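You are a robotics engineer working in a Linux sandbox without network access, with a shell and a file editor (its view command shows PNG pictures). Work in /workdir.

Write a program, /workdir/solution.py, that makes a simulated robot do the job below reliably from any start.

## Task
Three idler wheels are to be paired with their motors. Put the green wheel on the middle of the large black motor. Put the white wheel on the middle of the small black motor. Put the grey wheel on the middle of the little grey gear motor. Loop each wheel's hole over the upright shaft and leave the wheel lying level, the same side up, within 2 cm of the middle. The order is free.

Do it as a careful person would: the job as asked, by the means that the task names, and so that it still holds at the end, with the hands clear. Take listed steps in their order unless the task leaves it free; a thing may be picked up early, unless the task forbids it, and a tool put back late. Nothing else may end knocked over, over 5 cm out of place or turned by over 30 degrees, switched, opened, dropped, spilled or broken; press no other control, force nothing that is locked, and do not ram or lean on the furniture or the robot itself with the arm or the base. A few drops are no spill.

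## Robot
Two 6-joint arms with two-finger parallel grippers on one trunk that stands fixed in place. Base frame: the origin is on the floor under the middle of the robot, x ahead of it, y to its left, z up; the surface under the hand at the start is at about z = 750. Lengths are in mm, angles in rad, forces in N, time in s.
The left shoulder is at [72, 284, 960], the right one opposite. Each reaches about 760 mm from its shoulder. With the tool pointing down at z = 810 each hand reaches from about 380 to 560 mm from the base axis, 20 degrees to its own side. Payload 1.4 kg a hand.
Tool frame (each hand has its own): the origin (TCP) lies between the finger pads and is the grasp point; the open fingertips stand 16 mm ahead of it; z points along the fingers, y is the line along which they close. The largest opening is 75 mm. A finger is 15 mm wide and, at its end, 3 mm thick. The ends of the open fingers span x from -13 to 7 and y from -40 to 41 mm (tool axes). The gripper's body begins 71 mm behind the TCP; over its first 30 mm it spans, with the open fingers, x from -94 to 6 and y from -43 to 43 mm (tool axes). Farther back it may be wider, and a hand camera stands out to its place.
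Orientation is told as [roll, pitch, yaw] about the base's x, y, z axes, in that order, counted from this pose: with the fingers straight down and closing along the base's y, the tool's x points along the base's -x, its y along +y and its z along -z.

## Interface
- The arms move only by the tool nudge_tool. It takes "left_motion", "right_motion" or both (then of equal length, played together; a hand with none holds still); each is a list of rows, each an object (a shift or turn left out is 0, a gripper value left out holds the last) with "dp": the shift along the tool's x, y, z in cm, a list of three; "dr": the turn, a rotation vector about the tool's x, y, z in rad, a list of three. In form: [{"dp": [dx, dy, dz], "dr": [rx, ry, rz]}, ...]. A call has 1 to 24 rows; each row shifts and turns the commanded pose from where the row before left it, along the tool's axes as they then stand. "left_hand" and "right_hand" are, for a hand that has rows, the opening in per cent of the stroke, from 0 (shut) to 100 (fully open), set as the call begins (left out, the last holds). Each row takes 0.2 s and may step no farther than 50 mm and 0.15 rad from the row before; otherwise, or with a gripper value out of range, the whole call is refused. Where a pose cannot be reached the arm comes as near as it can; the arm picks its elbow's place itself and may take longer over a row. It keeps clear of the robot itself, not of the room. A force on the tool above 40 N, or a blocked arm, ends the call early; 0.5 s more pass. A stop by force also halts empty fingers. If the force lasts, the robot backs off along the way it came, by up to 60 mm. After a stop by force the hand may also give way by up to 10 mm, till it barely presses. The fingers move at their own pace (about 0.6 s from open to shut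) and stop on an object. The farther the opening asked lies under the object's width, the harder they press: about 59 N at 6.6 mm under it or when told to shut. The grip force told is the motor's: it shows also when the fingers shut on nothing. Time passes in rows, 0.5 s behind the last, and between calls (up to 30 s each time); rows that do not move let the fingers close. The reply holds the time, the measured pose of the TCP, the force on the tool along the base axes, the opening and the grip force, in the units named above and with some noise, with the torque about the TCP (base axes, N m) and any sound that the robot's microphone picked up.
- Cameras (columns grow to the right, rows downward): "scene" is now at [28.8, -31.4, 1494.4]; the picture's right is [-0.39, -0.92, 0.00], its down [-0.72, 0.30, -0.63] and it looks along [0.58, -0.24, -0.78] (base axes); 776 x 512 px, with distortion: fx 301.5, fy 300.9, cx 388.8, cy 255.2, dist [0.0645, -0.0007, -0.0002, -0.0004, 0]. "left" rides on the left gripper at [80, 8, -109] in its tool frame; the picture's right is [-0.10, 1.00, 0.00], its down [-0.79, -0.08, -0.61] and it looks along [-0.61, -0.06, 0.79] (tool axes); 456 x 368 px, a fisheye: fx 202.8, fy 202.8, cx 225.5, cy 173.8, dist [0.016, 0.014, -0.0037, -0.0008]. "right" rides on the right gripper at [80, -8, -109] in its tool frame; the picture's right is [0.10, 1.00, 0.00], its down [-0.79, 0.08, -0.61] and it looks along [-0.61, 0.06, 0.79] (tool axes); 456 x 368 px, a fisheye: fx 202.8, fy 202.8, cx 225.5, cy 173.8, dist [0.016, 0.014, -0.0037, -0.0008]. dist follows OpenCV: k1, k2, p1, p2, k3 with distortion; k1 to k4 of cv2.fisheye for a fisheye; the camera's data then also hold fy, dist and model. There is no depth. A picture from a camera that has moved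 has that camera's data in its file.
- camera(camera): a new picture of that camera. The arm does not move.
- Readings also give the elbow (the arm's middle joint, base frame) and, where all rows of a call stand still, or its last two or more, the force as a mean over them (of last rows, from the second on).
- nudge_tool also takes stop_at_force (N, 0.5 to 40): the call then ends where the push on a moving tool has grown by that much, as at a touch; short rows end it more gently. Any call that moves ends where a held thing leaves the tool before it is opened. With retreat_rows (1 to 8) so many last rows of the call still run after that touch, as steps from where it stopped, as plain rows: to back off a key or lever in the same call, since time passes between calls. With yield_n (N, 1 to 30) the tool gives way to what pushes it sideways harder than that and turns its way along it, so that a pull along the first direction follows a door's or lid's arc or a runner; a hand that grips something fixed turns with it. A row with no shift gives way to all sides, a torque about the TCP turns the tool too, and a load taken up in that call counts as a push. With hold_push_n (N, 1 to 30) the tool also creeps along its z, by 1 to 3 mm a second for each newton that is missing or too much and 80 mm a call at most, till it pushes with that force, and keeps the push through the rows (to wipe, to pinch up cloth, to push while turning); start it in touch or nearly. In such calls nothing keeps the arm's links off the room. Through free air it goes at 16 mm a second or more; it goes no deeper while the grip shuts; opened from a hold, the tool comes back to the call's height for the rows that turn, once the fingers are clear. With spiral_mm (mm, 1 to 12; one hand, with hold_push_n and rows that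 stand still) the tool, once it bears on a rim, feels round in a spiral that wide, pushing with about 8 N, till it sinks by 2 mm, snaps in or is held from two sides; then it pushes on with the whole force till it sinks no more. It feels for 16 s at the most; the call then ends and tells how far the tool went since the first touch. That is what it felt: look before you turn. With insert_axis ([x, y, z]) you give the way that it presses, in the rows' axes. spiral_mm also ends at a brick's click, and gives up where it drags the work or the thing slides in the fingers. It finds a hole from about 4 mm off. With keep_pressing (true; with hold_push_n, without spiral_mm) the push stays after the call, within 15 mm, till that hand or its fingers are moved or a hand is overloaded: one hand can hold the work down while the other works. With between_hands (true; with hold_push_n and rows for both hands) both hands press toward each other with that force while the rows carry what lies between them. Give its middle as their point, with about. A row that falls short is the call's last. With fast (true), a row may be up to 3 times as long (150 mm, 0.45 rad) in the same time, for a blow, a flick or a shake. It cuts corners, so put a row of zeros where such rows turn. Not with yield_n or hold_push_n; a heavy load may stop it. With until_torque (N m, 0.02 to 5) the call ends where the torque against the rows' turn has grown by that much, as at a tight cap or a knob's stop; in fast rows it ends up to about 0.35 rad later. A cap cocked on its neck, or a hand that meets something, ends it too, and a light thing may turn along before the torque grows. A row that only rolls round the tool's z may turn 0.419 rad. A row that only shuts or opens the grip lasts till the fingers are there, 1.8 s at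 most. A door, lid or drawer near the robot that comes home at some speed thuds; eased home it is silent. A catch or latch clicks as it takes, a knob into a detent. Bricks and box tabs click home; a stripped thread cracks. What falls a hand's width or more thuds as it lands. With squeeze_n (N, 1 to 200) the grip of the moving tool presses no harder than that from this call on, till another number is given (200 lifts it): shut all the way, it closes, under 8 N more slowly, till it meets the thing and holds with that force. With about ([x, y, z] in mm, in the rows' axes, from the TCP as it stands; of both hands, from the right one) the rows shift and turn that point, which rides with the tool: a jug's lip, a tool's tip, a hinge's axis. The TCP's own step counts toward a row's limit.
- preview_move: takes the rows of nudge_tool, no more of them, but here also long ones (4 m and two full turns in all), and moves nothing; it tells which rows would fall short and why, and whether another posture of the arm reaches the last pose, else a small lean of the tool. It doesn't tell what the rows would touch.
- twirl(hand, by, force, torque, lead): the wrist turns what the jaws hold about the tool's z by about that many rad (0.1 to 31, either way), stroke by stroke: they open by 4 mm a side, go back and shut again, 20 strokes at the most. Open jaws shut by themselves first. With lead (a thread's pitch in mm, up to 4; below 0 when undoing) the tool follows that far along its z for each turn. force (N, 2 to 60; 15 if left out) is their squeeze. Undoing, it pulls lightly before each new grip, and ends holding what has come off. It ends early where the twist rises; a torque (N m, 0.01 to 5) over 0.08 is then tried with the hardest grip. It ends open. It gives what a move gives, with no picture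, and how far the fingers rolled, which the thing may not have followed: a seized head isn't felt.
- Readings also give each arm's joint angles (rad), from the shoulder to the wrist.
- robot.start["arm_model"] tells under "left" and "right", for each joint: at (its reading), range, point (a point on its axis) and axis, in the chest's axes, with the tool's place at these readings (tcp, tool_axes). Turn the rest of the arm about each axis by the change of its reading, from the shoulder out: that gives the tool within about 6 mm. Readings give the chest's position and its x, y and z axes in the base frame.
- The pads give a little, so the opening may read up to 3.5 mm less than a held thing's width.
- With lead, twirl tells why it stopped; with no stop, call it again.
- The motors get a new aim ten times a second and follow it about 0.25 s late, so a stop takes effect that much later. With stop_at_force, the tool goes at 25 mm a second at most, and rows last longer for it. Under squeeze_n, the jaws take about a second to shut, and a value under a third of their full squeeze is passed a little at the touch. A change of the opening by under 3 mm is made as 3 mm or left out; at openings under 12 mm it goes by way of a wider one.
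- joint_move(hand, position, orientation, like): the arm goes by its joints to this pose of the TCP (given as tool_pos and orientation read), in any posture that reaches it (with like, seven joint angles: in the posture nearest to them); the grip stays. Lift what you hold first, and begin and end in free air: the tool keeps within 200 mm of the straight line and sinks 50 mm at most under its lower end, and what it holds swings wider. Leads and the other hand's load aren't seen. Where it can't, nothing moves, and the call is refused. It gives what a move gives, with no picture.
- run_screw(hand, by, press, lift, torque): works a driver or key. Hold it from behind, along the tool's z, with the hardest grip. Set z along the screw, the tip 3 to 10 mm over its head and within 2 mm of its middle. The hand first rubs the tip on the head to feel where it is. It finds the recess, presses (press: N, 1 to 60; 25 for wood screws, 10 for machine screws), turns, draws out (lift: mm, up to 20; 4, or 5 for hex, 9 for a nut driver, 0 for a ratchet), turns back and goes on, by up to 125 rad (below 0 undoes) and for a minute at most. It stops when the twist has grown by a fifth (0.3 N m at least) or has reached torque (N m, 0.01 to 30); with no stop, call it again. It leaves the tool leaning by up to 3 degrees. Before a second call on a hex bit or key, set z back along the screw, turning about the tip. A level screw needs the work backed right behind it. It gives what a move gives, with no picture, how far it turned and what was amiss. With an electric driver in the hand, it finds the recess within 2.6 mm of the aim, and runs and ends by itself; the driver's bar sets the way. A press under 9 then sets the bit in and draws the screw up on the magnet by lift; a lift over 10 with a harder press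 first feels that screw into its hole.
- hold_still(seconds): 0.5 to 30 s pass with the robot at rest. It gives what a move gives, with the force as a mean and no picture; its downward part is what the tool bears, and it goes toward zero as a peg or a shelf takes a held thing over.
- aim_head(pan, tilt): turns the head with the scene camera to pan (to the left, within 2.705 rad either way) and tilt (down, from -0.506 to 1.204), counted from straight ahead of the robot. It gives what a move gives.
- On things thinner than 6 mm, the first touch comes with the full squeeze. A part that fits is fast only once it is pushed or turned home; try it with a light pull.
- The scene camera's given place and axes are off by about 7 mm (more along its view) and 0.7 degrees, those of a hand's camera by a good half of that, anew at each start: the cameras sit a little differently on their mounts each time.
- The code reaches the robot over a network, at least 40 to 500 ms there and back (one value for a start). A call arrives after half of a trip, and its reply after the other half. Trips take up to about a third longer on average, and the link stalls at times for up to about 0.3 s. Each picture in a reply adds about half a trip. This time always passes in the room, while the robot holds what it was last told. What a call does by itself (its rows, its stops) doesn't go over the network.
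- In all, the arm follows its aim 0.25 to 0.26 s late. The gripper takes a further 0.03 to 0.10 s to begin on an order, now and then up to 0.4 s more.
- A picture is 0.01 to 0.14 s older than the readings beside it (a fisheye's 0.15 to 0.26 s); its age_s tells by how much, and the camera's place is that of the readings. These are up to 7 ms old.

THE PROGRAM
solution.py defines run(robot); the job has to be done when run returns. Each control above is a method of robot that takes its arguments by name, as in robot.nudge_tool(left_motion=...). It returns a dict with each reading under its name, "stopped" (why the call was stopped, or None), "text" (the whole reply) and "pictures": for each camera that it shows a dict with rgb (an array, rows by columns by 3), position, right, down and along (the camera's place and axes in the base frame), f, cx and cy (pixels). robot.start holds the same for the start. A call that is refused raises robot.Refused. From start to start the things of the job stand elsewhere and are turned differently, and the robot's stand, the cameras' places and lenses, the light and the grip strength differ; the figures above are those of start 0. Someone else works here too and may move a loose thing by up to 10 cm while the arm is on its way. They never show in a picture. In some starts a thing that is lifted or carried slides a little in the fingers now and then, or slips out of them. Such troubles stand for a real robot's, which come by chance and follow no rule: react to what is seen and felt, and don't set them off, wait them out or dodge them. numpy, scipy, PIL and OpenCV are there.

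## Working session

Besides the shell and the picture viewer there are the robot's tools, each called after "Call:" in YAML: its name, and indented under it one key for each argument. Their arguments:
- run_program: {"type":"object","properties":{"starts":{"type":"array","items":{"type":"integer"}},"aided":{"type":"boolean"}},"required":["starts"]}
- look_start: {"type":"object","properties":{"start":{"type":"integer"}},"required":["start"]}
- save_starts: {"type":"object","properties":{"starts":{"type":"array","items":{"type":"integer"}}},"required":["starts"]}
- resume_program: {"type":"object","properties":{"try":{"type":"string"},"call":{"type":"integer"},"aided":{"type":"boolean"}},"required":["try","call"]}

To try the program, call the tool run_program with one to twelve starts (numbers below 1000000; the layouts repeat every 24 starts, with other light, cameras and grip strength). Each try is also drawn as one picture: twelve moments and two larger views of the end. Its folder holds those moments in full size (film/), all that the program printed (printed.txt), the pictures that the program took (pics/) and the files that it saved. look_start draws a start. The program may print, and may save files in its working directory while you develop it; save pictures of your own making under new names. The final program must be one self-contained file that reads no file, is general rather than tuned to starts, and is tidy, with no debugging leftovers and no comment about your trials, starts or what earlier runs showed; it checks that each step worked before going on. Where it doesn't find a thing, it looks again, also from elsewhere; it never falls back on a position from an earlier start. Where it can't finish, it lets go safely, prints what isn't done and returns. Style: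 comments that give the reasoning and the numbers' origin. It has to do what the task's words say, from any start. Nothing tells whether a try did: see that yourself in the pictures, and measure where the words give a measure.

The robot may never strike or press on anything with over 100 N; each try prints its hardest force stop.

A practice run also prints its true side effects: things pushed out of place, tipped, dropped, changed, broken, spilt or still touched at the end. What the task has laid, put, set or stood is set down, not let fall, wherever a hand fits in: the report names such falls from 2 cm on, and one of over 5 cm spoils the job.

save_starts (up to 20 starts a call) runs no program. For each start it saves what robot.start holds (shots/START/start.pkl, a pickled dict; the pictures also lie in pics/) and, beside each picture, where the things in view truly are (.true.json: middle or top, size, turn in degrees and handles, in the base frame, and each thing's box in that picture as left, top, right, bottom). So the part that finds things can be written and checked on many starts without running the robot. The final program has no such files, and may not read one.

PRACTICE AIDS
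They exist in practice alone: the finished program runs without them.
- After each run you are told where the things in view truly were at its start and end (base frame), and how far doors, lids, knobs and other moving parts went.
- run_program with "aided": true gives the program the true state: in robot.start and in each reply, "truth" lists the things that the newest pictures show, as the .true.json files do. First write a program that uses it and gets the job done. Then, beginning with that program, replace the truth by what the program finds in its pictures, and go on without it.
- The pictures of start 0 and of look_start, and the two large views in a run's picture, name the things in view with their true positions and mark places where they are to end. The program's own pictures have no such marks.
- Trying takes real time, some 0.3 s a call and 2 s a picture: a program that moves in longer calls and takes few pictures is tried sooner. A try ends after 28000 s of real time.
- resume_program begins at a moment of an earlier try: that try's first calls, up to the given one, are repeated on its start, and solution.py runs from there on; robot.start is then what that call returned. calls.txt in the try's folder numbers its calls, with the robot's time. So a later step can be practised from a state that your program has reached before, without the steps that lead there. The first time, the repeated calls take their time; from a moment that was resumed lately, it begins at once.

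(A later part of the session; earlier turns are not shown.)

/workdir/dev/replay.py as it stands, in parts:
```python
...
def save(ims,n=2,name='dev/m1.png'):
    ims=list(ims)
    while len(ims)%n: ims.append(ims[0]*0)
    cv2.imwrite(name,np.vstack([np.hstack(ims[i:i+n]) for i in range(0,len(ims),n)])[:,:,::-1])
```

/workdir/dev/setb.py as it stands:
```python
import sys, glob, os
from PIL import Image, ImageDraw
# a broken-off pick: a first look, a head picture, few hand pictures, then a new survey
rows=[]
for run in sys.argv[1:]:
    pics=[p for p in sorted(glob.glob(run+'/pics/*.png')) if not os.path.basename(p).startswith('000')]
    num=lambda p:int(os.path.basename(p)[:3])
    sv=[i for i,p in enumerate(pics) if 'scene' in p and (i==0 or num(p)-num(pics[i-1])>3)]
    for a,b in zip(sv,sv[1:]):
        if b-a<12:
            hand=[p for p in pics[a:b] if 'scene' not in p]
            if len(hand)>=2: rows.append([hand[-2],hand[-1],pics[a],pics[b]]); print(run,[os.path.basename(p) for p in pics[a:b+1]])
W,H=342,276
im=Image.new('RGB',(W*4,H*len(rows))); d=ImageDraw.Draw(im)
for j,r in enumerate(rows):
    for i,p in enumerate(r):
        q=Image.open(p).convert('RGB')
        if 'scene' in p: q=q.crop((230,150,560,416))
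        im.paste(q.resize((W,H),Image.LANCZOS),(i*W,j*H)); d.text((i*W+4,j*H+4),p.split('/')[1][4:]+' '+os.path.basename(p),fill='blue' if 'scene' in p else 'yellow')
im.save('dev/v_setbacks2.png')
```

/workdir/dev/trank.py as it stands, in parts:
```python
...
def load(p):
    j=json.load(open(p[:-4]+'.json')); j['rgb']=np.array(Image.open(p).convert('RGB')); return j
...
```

```bash
cd /workdir && sed -n 850,1347p solution.py
```

```text
        # bare bench behind it, or if it is over bare bench and too low for an overhang.
        stretch = (BENCH - self.eye[2]) / (balls[..., 2] - self.eye[2])
        behind = self.eye + (balls - self.eye) * stretch[..., None]
        overhang = np.maximum(balls[..., 2] - BENCH - 50, 0)
        gap = np.max([self.grid.read(self.short_of_tall, balls),
                      self.grid.read(self.to_tall, behind) / stretch,
                      self.grid.read(self.to_tall, balls) - overhang], 0)
        return cost + penalty(35 - (gap - radii).min(1), 15)

    def risks(self, arm, poses, ignored):
        """For each pose of an arm, its cost by what is near, and the reach to spare."""
        joints, spare = arm.postures(poses)
        hand = np.array([pose @ HAND[:, :3] for pose in poses])
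        forearm = np.stack([joints[:, 3], 0.7 * joints[:, 3] + 0.3 * joints[:, 2]], 1)
        radii = np.r_[HAND[:, 3], FOREARM_RADIUS, FOREARM_RADIUS]
        camera = hand[:, -1]
        cost = (self.crowding(np.concatenate([hand, forearm], 1), radii, ignored)
                + penalty(45 - (camera[:, 2] - BENCH), 10)
                + penalty(TRUNK_FRONT - camera[:, 0], 12)
                + penalty(SHOULDER_ROOM - apart(camera, arm.shoulder), 12))
        return cost, spare

    def stances(self, arm, part, place, pitches, ignored):
        """The ways to grip a wheel at a place, or to bring one to a motor
        there, cheapest first."""
        is_motor = part not in MOTOR_OF
        tight = is_motor and part.play < 2  # a thick hub asks for a smooth arm and a level wheel
        bearing, failures = arm.bearing(place), self.failures_at(place)
        options = [Stance(arm, part, place, bearing + side_turn, pitch, tilt)
                   for side_turn in SIDE_TURNS for pitch in pitches
                   for tilt in (TILTS if is_motor else [0.0])]
        way_in = zip(*[(arm.drawn_in(s.look), s.look, s.above, s.low) for s in options])
        costs, spares = zip(*(self.risks(arm, poses, ignored) for poses in way_in))
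        cost, spare = np.max(costs, 0), np.min(spares, 0)
        cost += penalty(EASY_REACH - spare, 14) + tight * penalty(90 - spare, 40)
        # The camera's line of sight has to be free, too.
        camera = np.array([[s.camera] for s in options])
        sight = camera + (at_height(place, BENCH + 5) - camera) * [[0.4], [0.6]]
        cost += 0.5 * self.crowding(sight, 5.0, ignored)
        if not is_motor:
            # The fingertips have to get down to the bench; a big thing would stop them.
            fingertips = np.array([s.low @ HAND[:2, :3] for s in options])
            cost += penalty(14 - self.grid.read(self.to_clutter, fingertips).min(1), 7)
            cost += penalty(24 - self.grid.read(self.to_tall, fingertips).min(1), 4)
        for stance, risk in zip(options, cost):
            # Leaning by 0.6, the camera sees the motor under the wheel. Under 0.35
            # it looks down so steeply that the motor's edges run together.
            lean = stance.pitch + stance.tilt
            view = (lean - 0.6) ** 2
            if is_motor:
                view = 8 * view + penalty(0.35 - lean, 0.05)
            side_turn = (stance.heading - bearing) / 0.7
            tilt = stance.tilt / (0.08 if tight else 0.13)
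            tried = sum(s.arm is arm and abs(s.heading - stance.heading) < 0.3 for s in failures)
            stance.cost = risk + view + side_turn ** 2 + tilt ** 2 + 4 * tried
        usable = [stance for stance, room in zip(options, spare) if room > EASY_REACH / 5]
        return sorted(usable, key=lambda stance: stance.cost)

    def plans(self, arms, wheel):
        """Ways to get a wheel on, as (cost, wheel, stance to pick, stance to put).

        Where no one grip suits both places, the wheel is first laid down where
        either arm gets at it well; such a plan has no stance to put.
        """
        def stances_at(part):
            return [stance for arm in arms for stance
                    in self.stances(arm, part, self.places[part], PITCHES, {wheel, part})]

        picks, puts = stances_at(wheel), stances_at(MOTOR_OF[wheel])
        plans = [(pick.cost + put.cost, wheel, pick, put) for pick in picks for put in puts
                 if put.arm is pick.arm and put.pitch == pick.pitch]
        if puts:
            detour = 8 + min(put.cost for put in puts)
            plans += [(pick.cost + detour, wheel, pick, None) for pick in picks]
        return plans

    def free_spot(self, arm, wheel, pitch):
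        """A stance for laying a wheel on bare bench, if possible before the robot's middle."""
        spots = self.reach.xy[::15, ::15].reshape(-1, 2)
        room = np.min([self.grid.read(self.to_clutter, spots), self.grid.read(self.to_edge, spots)]
                      + [apart(spots, place) - part.radius
                         for part, place in self.places.items() if part is not wheel], 0)
        free = spots[room > 60]  # the open fingers, and the arm's misreading
        for spot in sorted(free, key=lambda spot: length(spot - [420, 0]))[:40]:
            for stance in self.stances(arm, wheel, spot, [pitch], {wheel})[:1]:
                if stance.cost < 4 and stance.in_reach:
                    return stance
        return None


# ------------------------------------------------------------------- the job

# A score of Picture.find is the product of four shares; 0.7 in each makes a find.
FOUND = 0.25
MOVED = 140  # how far off a moved thing may show: 10 cm and the cameras' errors
# Pixels that a part may stray in a hand picture over a long move, and over a short step.
FAR, NEAR = 14, 8
HEAD_VIEWS = ((0.0, 0.9), (0.45, 0.85), (-0.45, 0.85))  # pan and tilt
SQUEEZE = 45.0  # N; holds a wheel firmly against a push on its hole


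def track(picture, part, pose, reach, **doubts):
    """A part's pose near where it just was; at least half its outline has to show."""
    seen = picture.follow(part, pose, reach, **doubts)
    if seen.quality < 0.5:
        raise OutOfSight(part)
    return seen.pose


class Job:
    def __init__(self, robot):
        self.robot, self.bench = robot, Bench()
        self.arms = [Arm(robot, "left"), Arm(robot, "right")]
        # The wheel that is held, the stance it was taken at, and its pose in the tool's frame.
        self.wheel = self.taken_at = self.grip = None
        self.stance = None  # the one that an arm has last gone to

    # -- finding the parts

    def aim_head(self, view):
        self.robot.aim_head(pan=view[0], tilt=view[1])
        self.robot.hold_still(seconds=0.5)  # a picture is older than the readings

    def head_picture(self):
        return Picture(self.robot.camera(camera="scene")["pictures"]["scene"])

    def further_views(self):
        """Pictures from all round: with the head turned, then from above with each hand."""
        for view in HEAD_VIEWS:
            self.aim_head(view)
            yield self.head_picture()
        for arm in self.arms:
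            for bearing in np.sign(arm.shoulder[1]) * np.array([0.2, -0.3, -0.8]):
                lookout = bearing, SWING_RADIUS, BENCH + 200
                arm.travel(arm.from_shoulder(lookout, grip_pose(0.25).R))
                yield arm.look()
            arm.park()

    def loose_parts(self):
        return [part for part in PARTS if part not in self.bench.finished]

    def spot(self, picture, parts, least=FOUND):
        """Score, part and pose of those parts that a picture shows; no two may share a place."""
        bench, best = self.bench, {}
        finds = [(score * bench.credit(part, pose.t), part, pose)
                 for part in parts for score, pose in picture.find(part, bench.reach)]
        taken = [bench.places[part] for part in bench.finished]
        for score, part, pose in sorted(finds, key=lambda find: -find[0]):
            if score > least and part not in best and all(apart(pose.t, t) > 35 for t in taken):
                best[part] = score, part, pose
                taken.append(pose.t)
        return list(best.values())

    def note_all(self, picture, parts):
        poses = {part: pose for _, part, pose in self.spot(picture, parts)}
        for part, pose in poses.items():
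            self.bench.note(part, pose)
        return poses

    def park(self):
        for arm in self.arms:
            arm.park()

    def search(self, parts):
        """Look all round until each part is seen well, and map its best sighting.
        Even a faint one is worth going to, as the hand checks it before it acts."""
        best = dict.fromkeys(parts, 0.0)
        for picture in self.further_views():
            for score, part, pose in self.spot(picture, self.loose_parts(), FOUND / 2):
                if part in best and score > best[part]:
                    best[part] = score
                    self.bench.note(part, pose)
            if min(best.values()) > 1.5 * FOUND:
                break
        self.park()
        self.aim_head(HEAD_VIEWS[0])

    def survey(self):
        """Map the bench with the head; search for what that does not show."""
        bench = self.bench
        self.park()
        self.aim_head(HEAD_VIEWS[0])
        overview = self.head_picture()
        self.check_finished(overview)
        poses = self.note_all(overview, self.loose_parts())
        missing = [part for part in PARTS if part not in bench.places]
        if missing:
            self.search(missing)
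        for part, place in bench.places.items():
            overview.hide(part, poses.get(part, Pose(np.eye(3), place)))
        bench.map_obstacles(overview)

    def check_finished(self, picture):
        """Follow the finished pairs, and reopen one that has come apart."""
        bench = self.bench
        for wheel, motor in MOTOR_OF.items():
            if wheel not in bench.finished:
                continue
            seen = [pose.t for score, pose in picture.find(wheel, bench.reach, motor.seat)
                    if score > FOUND / 2]
            if any(apart(place, bench.places[wheel]) < 20 for place in seen):
                continue
            if any(score > FOUND for score, _ in picture.find(motor, bench.reach)):
                print(f"The {wheel.name} is no longer on the {motor.name}.")
                bench.finished -= {wheel, motor}
                del bench.places[wheel], bench.places[motor]
            elif seen:
                bench.places[wheel], bench.places[motor] = seen[0], at_height(seen[0], BENCH)

    def find_near(self, picture, part, stance):
        """The part's pose in a hand picture, if it still stands at the stance."""
        found = picture.find(part, Grid(stance.place, MOVED, MOVED))
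        # Six degrees of misreading and the head's own error come to 45 mm; it
        # may be more where a part keeps seeming moved.
        doubt = 45 + 20 * len(self.bench.failures_at(stance.place))
        for score, pose in found:
            # Where the head saw it, half the score will do.
            if apart(pose.t, stance.place) < doubt and score > max(FOUND, found[0][0]) / 2:
                return pose
        if found and found[0][0] > FOUND:
            print(f"The {part.name} is not where it was mapped.")
            self.bench.note(part, found[0][1])
        else:
            self.bench.strike_off(part)
        return None

    def others_moved(self, ignored):
        """Look with the head whether the parts round about still stand as mapped."""
        moved, places = False, self.bench.places
        mapped = [part for part in self.loose_parts() if part in places]
        for _, part, pose in self.spot(self.head_picture(), mapped):
            if part is not ignored and 30 < apart(pose.t, places[part]) < MOVED:
                print(f"The {part.name} is not where it was mapped.")
                self.bench.note(part, pose)
                moved = True
        return moved

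    # -- taking a wheel

    def go_to(self, stance):
        self.stance = stance
        stance.arm.travel(stance.look)

    def reach_round(self, wheel, stance, pose):
        """Lower the open fingers to both sides of the wheel; returns its pose."""
        arm, held_up = stance.arm, 0.0

        def gripping(height):
            frame = heading_frame(pose.t, stance.heading, pose.up)
            return frame @ stance.grip.shifted(height * UP)

        # Short steps at the end: the arm follows each only to a few millimetres.
        for count, (height, step) in enumerate([(50, 25), (20, 12), (6, 8)] + [(0, 5)] * 5):
            arm.move(gripping(height), step)
            pose = track(arm.look(), wheel, pose, FAR)
            ahead, aside, above = (arm.tool.t - gripping(0).t) @ turn(stance.heading * UP)
            # The pads are 15 mm wide, the rim 12 high, the jaws 19 wider than the wheel.
            slack = 1.0 if count < 5 else 1.6
            if abs(ahead) < 3 * slack and abs(aside) < 7 and above < 2.5 * slack:
                return pose
            if height < wheel.height:
                held_up += above - height
            if held_up > 16:  # more than friction explains: a finger stands on something
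                break
        raise Setback(f"the fingers did not get round the {wheel.name}")

    def pick(self, wheel, stance):
        arm = stance.arm
        self.go_to(stance)
        pose = self.find_near(arm.look(), wheel, stance)
        if pose is None or self.others_moved(wheel):
            raise Setback(f"the bench has changed on the way to the {wheel.name}")
        pose = self.reach_round(wheel, stance, pose)
        self.wheel, self.taken_at, self.grip = wheel, stance, arm.tool.inverse() @ pose
        self.grip.t[1] = 0  # the jaws bring it to their middle
        del self.bench.places[wheel]
        arm.set_fingers(0, squeeze_n=SQUEEZE)
        self.look_at_load(arm)

    def look_at_load(self, arm):
        """A hand picture with the held wheel measured anew, as it may slide, and hidden."""
        if not arm.holds_wheel:
            raise Setback(f"the {self.wheel.name} is not in the fingers")
        picture = arm.look()
        pose = track(picture, self.wheel, arm.tool @ self.grip, FAR, tilt_doubt=0.15)
        self.grip = arm.tool.inverse() @ pose
        picture.hide(self.wheel, pose)
        return picture

    def holding_at(self, stance, place, up):
        """The tool's pose that has the held wheel's hole at a place, lying as planned."""
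        forward = np.cross([0, 1, 0], self.grip.up)
        forward /= length(forward)
        held = Pose(np.c_[forward, np.cross(self.grip.up, forward), self.grip.up], self.grip.t)
        return heading_frame(place, stance.heading, up) @ nose_up(stance.tilt) @ held.inverse()

    # -- putting it on its motor

    def carry_to(self, motor, stance):
        """Bring the wheel before its motor, wherever that now stands;
        returns the stance and the motor's pose."""
        arm, bench = stance.arm, self.bench
        dearest = max(12, stance.cost + 5)  # beyond this, a new grip is the safer way
        for _ in range(4):
            self.go_to(stance)
            pose = self.find_near(self.look_at_load(arm), motor, stance)
            if pose is None:
                bench.failed.append(stance)
            elif not self.others_moved(motor):
                return stance, pose
            if motor not in bench.places:
                arm.withdraw()
                if not (self.note_all(self.head_picture(), [motor])
                        or self.note_all(self.look_at_load(arm), [motor])):
                    break
            options = bench.stances(arm, motor, bench.places[motor], [stance.pitch], {motor})
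            stance = next((s for s in options if s.cost < dearest and s.in_reach), None)
            if stance is None:
                break
        raise Setback(f"the {motor.name} is not to be reached with this grip")

    def at_ease(self, motor, stance, pose):
        """The hand may find a motor 2 cm farther off than planned; more tilt
        then keeps the elbow bent, as far as the camera has room."""
        tilted = [Stance(stance.arm, motor, stance.place, stance.heading, stance.pitch, tilt)
                  for tilt in TILTS if tilt > stance.tilt]
        options = [stance] + [s for s in tilted if s.camera[2] > BENCH + 35]
        tip = pose @ [motor.shaft_x, 0, motor.height]
        spare = stance.arm.postures([self.holding_at(s, tip, pose.up) for s in options])[1]
        return options[np.argmax(np.minimum(spare, EASY_REACH))]

    def lower(self, motor, stance, pose, aim):
        """Bring the wheel down the shaft's line, shifted by `aim`, in short steps.

        Returns whether it has reached its seat, and the motor's pose. The force
        reading is too rough for this; a touch shows in that the wheel stays
        behind the command, which presses with about 1.5 N for each millimetre.
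        """
        arm, side = stance.arm, turn(stance.heading * UP)[:, 1]
        # A tilted wheel meets the motor's edge before its hole is down.
        down_at = 1.0 + 0.55 * motor.radius * stance.tilt
        pressed, waits, expected = 0.0, 0, 0.0
        for _ in range(30):
            way = pose @ [motor.shaft_x, 0, motor.seat] + aim - (arm.tool @ self.grip).t
            to_seat = -way @ pose.up
            to_tip = to_seat - (motor.height - motor.seat)
            aside = way + to_seat * pose.up
            at_seat = to_seat < down_at + 4
            touching = at_seat or -4 < to_tip < 2
            pressed = max(pressed + to_seat - expected, 0) if to_tip < 2 else 0.0
            # 10 N are firm enough at tip or seat; between them friction may take more.
            if to_seat < down_at or pressed > (6.5 if touching else 16):
                return at_seat and length(aside) < 2 * BORE, pose
            # A sideways move in touch would drag the motor along.
            shift = np.zeros(3) if touching else 0.7 * aside
            if to_tip > 9:
                down = min(to_tip - 5, 7)
                # The first joint sticks most; it is eased into line while there is room.
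                if to_tip < 24 and abs(aside @ side) > 0.45 * motor.play and waits < 8:
                    down, waits = 0.5, waits + 1
                    shift += 0.4 * np.sign(aside @ side) * side
            elif to_tip > 2 and length(aside) > 0.7 * motor.play:
                down = 1.5  # always downward, so that no joint has to turn back
            elif to_tip > -4:
                down = max(to_tip, 0) + 3.5
            else:
                down = min(to_seat + 1, 10)
            arm.move(arm.tool.shifted(shift - down * pose.up), 5)
            expected = to_seat - down
            # Close up the wheel hides much of the motor, so earlier pictures have more say.
            tilt_doubt, yaw_doubt = (0.05, 0.3) if to_tip > 22 else (0.01, 0.03)
            pose = track(self.look_at_load(arm), motor, pose, NEAR,
                         height_doubt=1.0, tilt_doubt=tilt_doubt, yaw_doubt=yaw_doubt)
        return False, pose

    def thread(self, motor, stance, pose):
        """Get the wheel over the shaft and onto its seat; returns the motor's pose."""
        arm, stance = stance.arm, self.at_ease(motor, stance, pose)
        inward = -turn(arm.bearing(pose.t) * UP)[:, 0]
        # Pressing lets the soft arm slide outward by a millimetre or two, so it
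        # aims short. That slide mends a short aim but not a long one, so after a
        # miss it tries nearer first and farther last, by shares of the play.
        for short in 1.5 + motor.play * np.array([0, 0.7, 1.4, 0, -1]):
            for height, step in ((45, 20), (28, 10)):
                over_shaft = pose @ [motor.shaft_x, 0, motor.height + height]
                arm.move(self.holding_at(stance, over_shaft, pose.up), step)
                pose = track(self.look_at_load(arm), motor, pose, FAR)
            seated, pose = self.lower(motor, stance, pose, short * inward)
            if seated:
                return pose
            arm.swing_up(45)
        raise Setback(f"the {self.wheel.name} did not go over the shaft")

    def bring_on(self, motor, stance):
        """Carry and thread, and go after a motor that is moved meanwhile; returns its pose."""
        for _ in range(3):
            stance, pose = self.carry_to(motor, stance)
            try:
                return self.thread(motor, stance, pose)
            except Setback as reason:
                if not stance.arm.holds_wheel:
                    return pose  # it has slipped out, perhaps onto its seat
                if not (isinstance(reason, OutOfSight) and reason.part is motor):
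                    raise
        raise OutOfSight(motor)

    def let_go(self, arm):
        arm.set_fingers(100)
        self.wheel = None

    def place(self, wheel, stance):
        """Put the held wheel on its motor, and check from above how it lies."""
        motor, arm, bench = MOTOR_OF[wheel], stance.arm, self.bench
        pose = self.bring_on(motor, stance)
        self.let_go(arm)
        arm.rise(arm.tool.t[2] + 35)
        seat = Pose(pose.R, pose @ [motor.shaft_x, 0, motor.seat])
        lying = seat.inverse() @ track(arm.look(), wheel, seat, FAR, tilt_doubt=0.15)
        # The task allows 20 mm, less the hub's offset; on a shaft's tip it would lie 15 higher.
        if length(lying.t[:2]) > 15 or abs(lying.t[2]) > 9 or angle_between(lying.up, UP) > 0.15:
            raise Setback(f"the {wheel.name} does not lie level on the {motor.name}")
        bench.finished |= {wheel, motor}
        bench.places[wheel] = bench.places[motor] + seat.t - pose.t
        print(f"The {wheel.name} lies on the {motor.name}.")

    # -- the whole

    def lay_down(self, arm):
        """Set the held wheel on bare bench, by feel."""
        stance = self.bench.free_spot(arm, self.wheel, self.taken_at.pitch) or self.taken_at
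        self.go_to(stance)
        arm.move(self.holding_at(stance, stance.frame @ (30 * UP), UP), 15)
        # At 16 mm a second, 20 rows cover the 30 mm and the arm's misreading.
        arm.send([{}] * 20, hold_push_n=3, insert_axis=(-UP @ arm.tool.R).tolist())
        self.bench.note(self.wheel, stance.frame)
        self.let_go(arm)

    def free_hands(self):
        for arm in self.arms:
            if self.wheel and arm.holds_wheel:
                self.lay_down(arm)
            elif not arm.is_open:
                self.let_go(arm)

    def next_plan(self):
        """The wheel that is easiest now, with its two stances."""
        bench = self.bench
        plans = [plan for wheel, motor in MOTOR_OF.items()
                 if wheel not in bench.finished and wheel in bench.places and motor in bench.places
                 for plan in bench.plans(self.arms, wheel)]
        for cost, wheel, pick, put in sorted(plans, key=lambda plan: plan[0]):
            # At a cost of 60 the hand would be well inside something.
            if cost < 60 and pick.in_reach and (put is None or put.in_reach):
                return wheel, pick, put
        return None

    def do_round(self):
        """Look the bench over and move one wheel; False when there is none to move."""
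        self.free_hands()
        self.survey()
        plan = self.next_plan()
        if plan is None:
            return False
        wheel, pick, put = plan
        self.pick(wheel, pick)
        if put:
            self.place(wheel, put)
        return True

    def clear_away(self):
        self.free_hands()
        self.park()
        return False

    def repeat(self, step, most):
        """Repeat a step, through setbacks, until it has nothing more to do."""
        for _ in range(most):
            try:
                if not step():
                    return
            except (Setback, self.robot.Refused) as reason:
                print(f"Setback: {reason}.")
                # Whatever went wrong, the next plan should come from another side.
                if self.stance:
                    self.bench.failed.append(self.stance)
                self.stance = None


def run(robot):
    job = Job(robot)
    # Three rounds and a last look do the job; the others are for setbacks.
    job.repeat(job.do_round, 14)
    if job.loose_parts():  # things may have been moved during the last search
        job.repeat(job.do_round, 4)
    job.repeat(job.clear_away, 3)
    for wheel, motor in MOTOR_OF.items():
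        if wheel not in job.bench.finished:
            print(f"Not done: the {wheel.name} is not on the {motor.name}.")
```

```bash
cd /workdir && cat > dev/ends.py <<'E'
import sys, glob, json, os, re
import numpy as np, cv2
from PIL import Image, ImageDraw
rows=[]
for d in sys.argv[1:]:
    f=sorted(glob.glob(d+'/pics/*_scene.png'))[-1]
    im=Image.open(f).convert('RGB')
    a=np.asarray(im).astype(float)
    j=json.load(open(f[:-4]+'.json'))
    # crop round the green wheel and leftwards
    g=(a[...,1]-a[...,0]>15)&(a[...,1]-a[...,2]>35)
    n,l,s,c=cv2.connectedComponentsWithStats(g.astype(np.uint8))
    k=1+np.argmax(s[1:,4]); x,y=c[k]
    x0=int(np.clip(x-210,0,im.width-260)); y0=int(np.clip(y-130,0,im.height-170))
    t=im.crop((x0,y0,x0+260,y0+170)).resize((442,289),Image.LANCZOS)
    ImageDraw.Draw(t).text((3,3),d.split('_')[-1],fill=(0,0,255))
    rows.append(t)
W=4;H=(len(rows)+W-1)//W
o=Image.new('RGB',(442*W,289*H))
for i,t in enumerate(rows): o.paste(t,(442*(i%W),289*(i//W)))
o.save('dev/v_ends.png')
E
python3 dev/ends.py runs/030* runs/031* runs/032*
```

```text
(no output)
```

View /workdir/dev/v_ends.png

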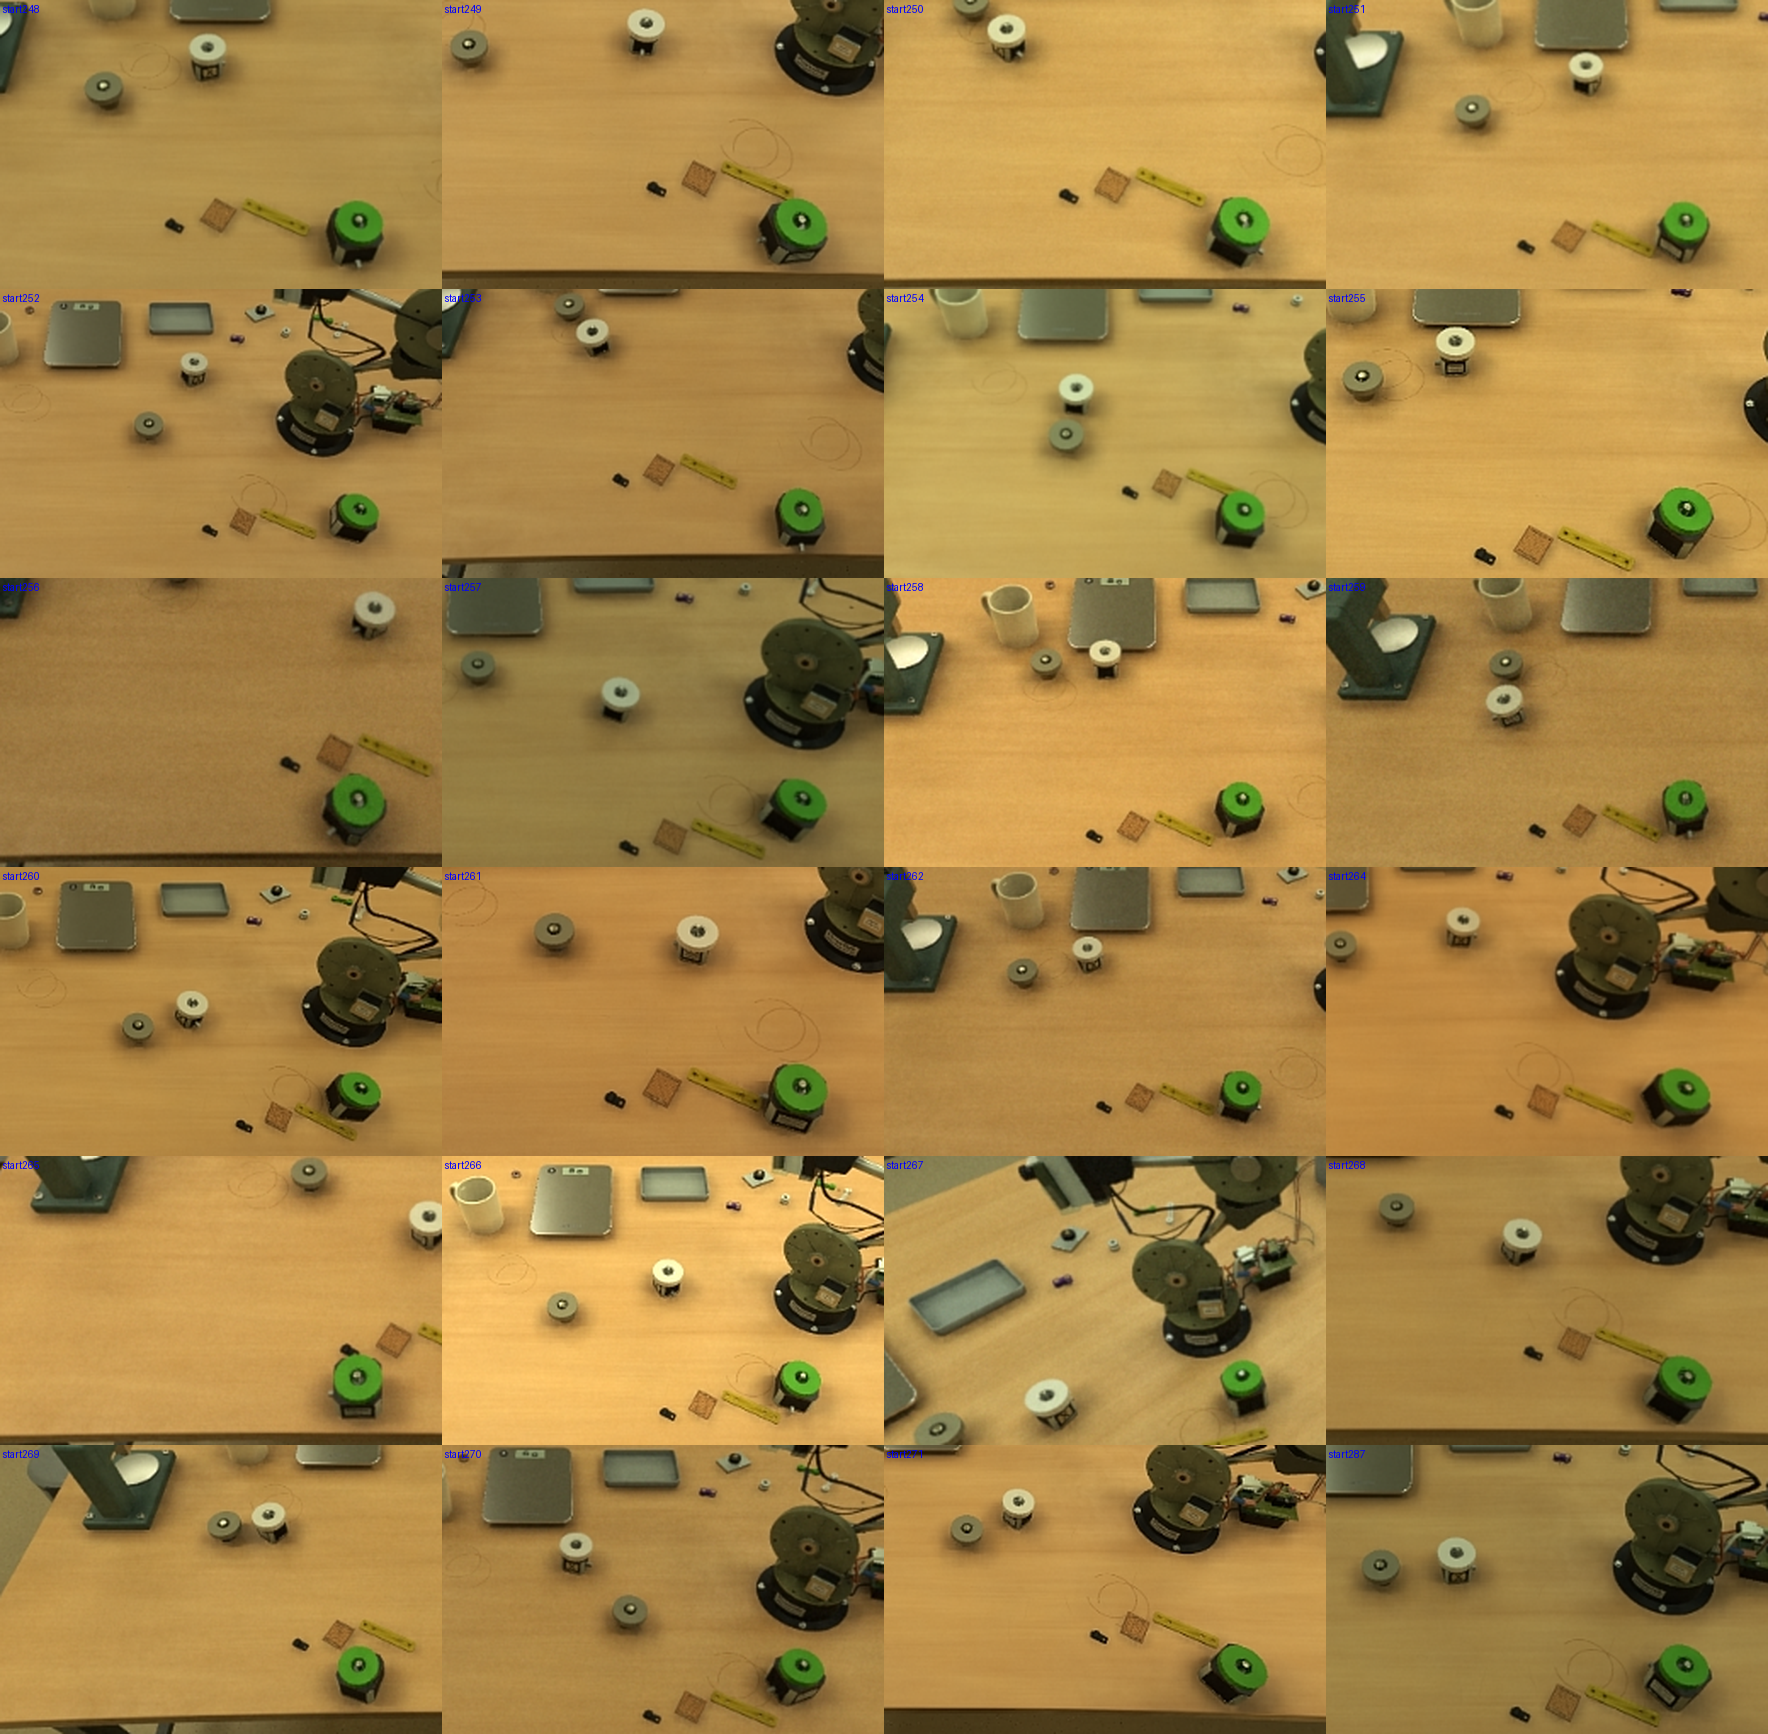

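```bash
cd /workdir && cmp solution.py runs/032_start287/solution.py && cmp solution.py runs/029_start245/solution.py && echo "same file"; for d in runs/029*; do echo $d; cat $d/printed.txt; done; python3 dev/tries.py runs/029*; cat runs/029*/printed.txt runs/030*/printed.txt runs/031*/printed.txt runs/032*/printed.txt | sort | uniq -c
```

```text
same file
runs/029_start203
The green wheel lies on the large motor.
The white wheel lies on the small motor.
The grey wheel lies on the gear motor.
runs/029_start245
Setback: the white wheel is not where it just was.
The white wheel lies on the small motor.
The green wheel lies on the large motor.
The grey wheel lies on the gear motor.
green [(1, 2)] []
white [(1, 2)] []
grey [(1, 2)] []
      5 Setback: the green wheel is not where it just was.
      1 Setback: the grey wheel is not where it just was.
      4 Setback: the white wheel is not where it just was.
     26 The green wheel lies on the large motor.
     26 The grey wheel lies on the gear motor.
     26 The white wheel lies on the small motor.
```

```bash
cd /workdir && python3 dev/setb.py runs/029_start245
```

```text
runs/029_start245 ['006_scene.png', '013_left.png', '014_scene.png', '016_left.png', '029_scene.png']
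```

View /workdir/dev/v_setbacks2.png

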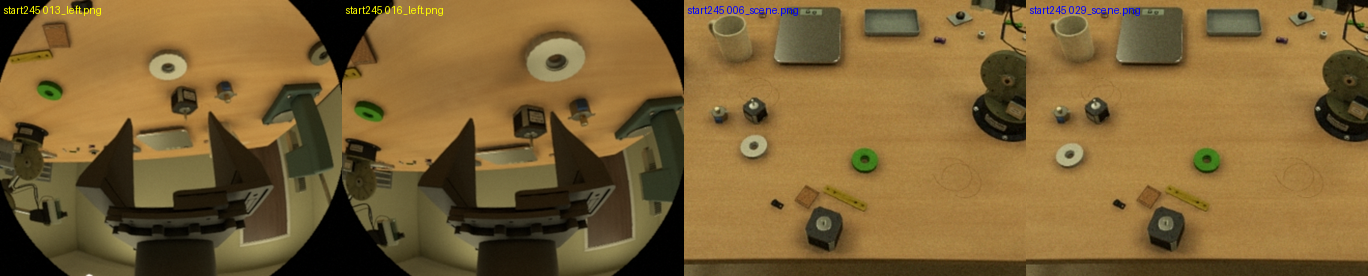

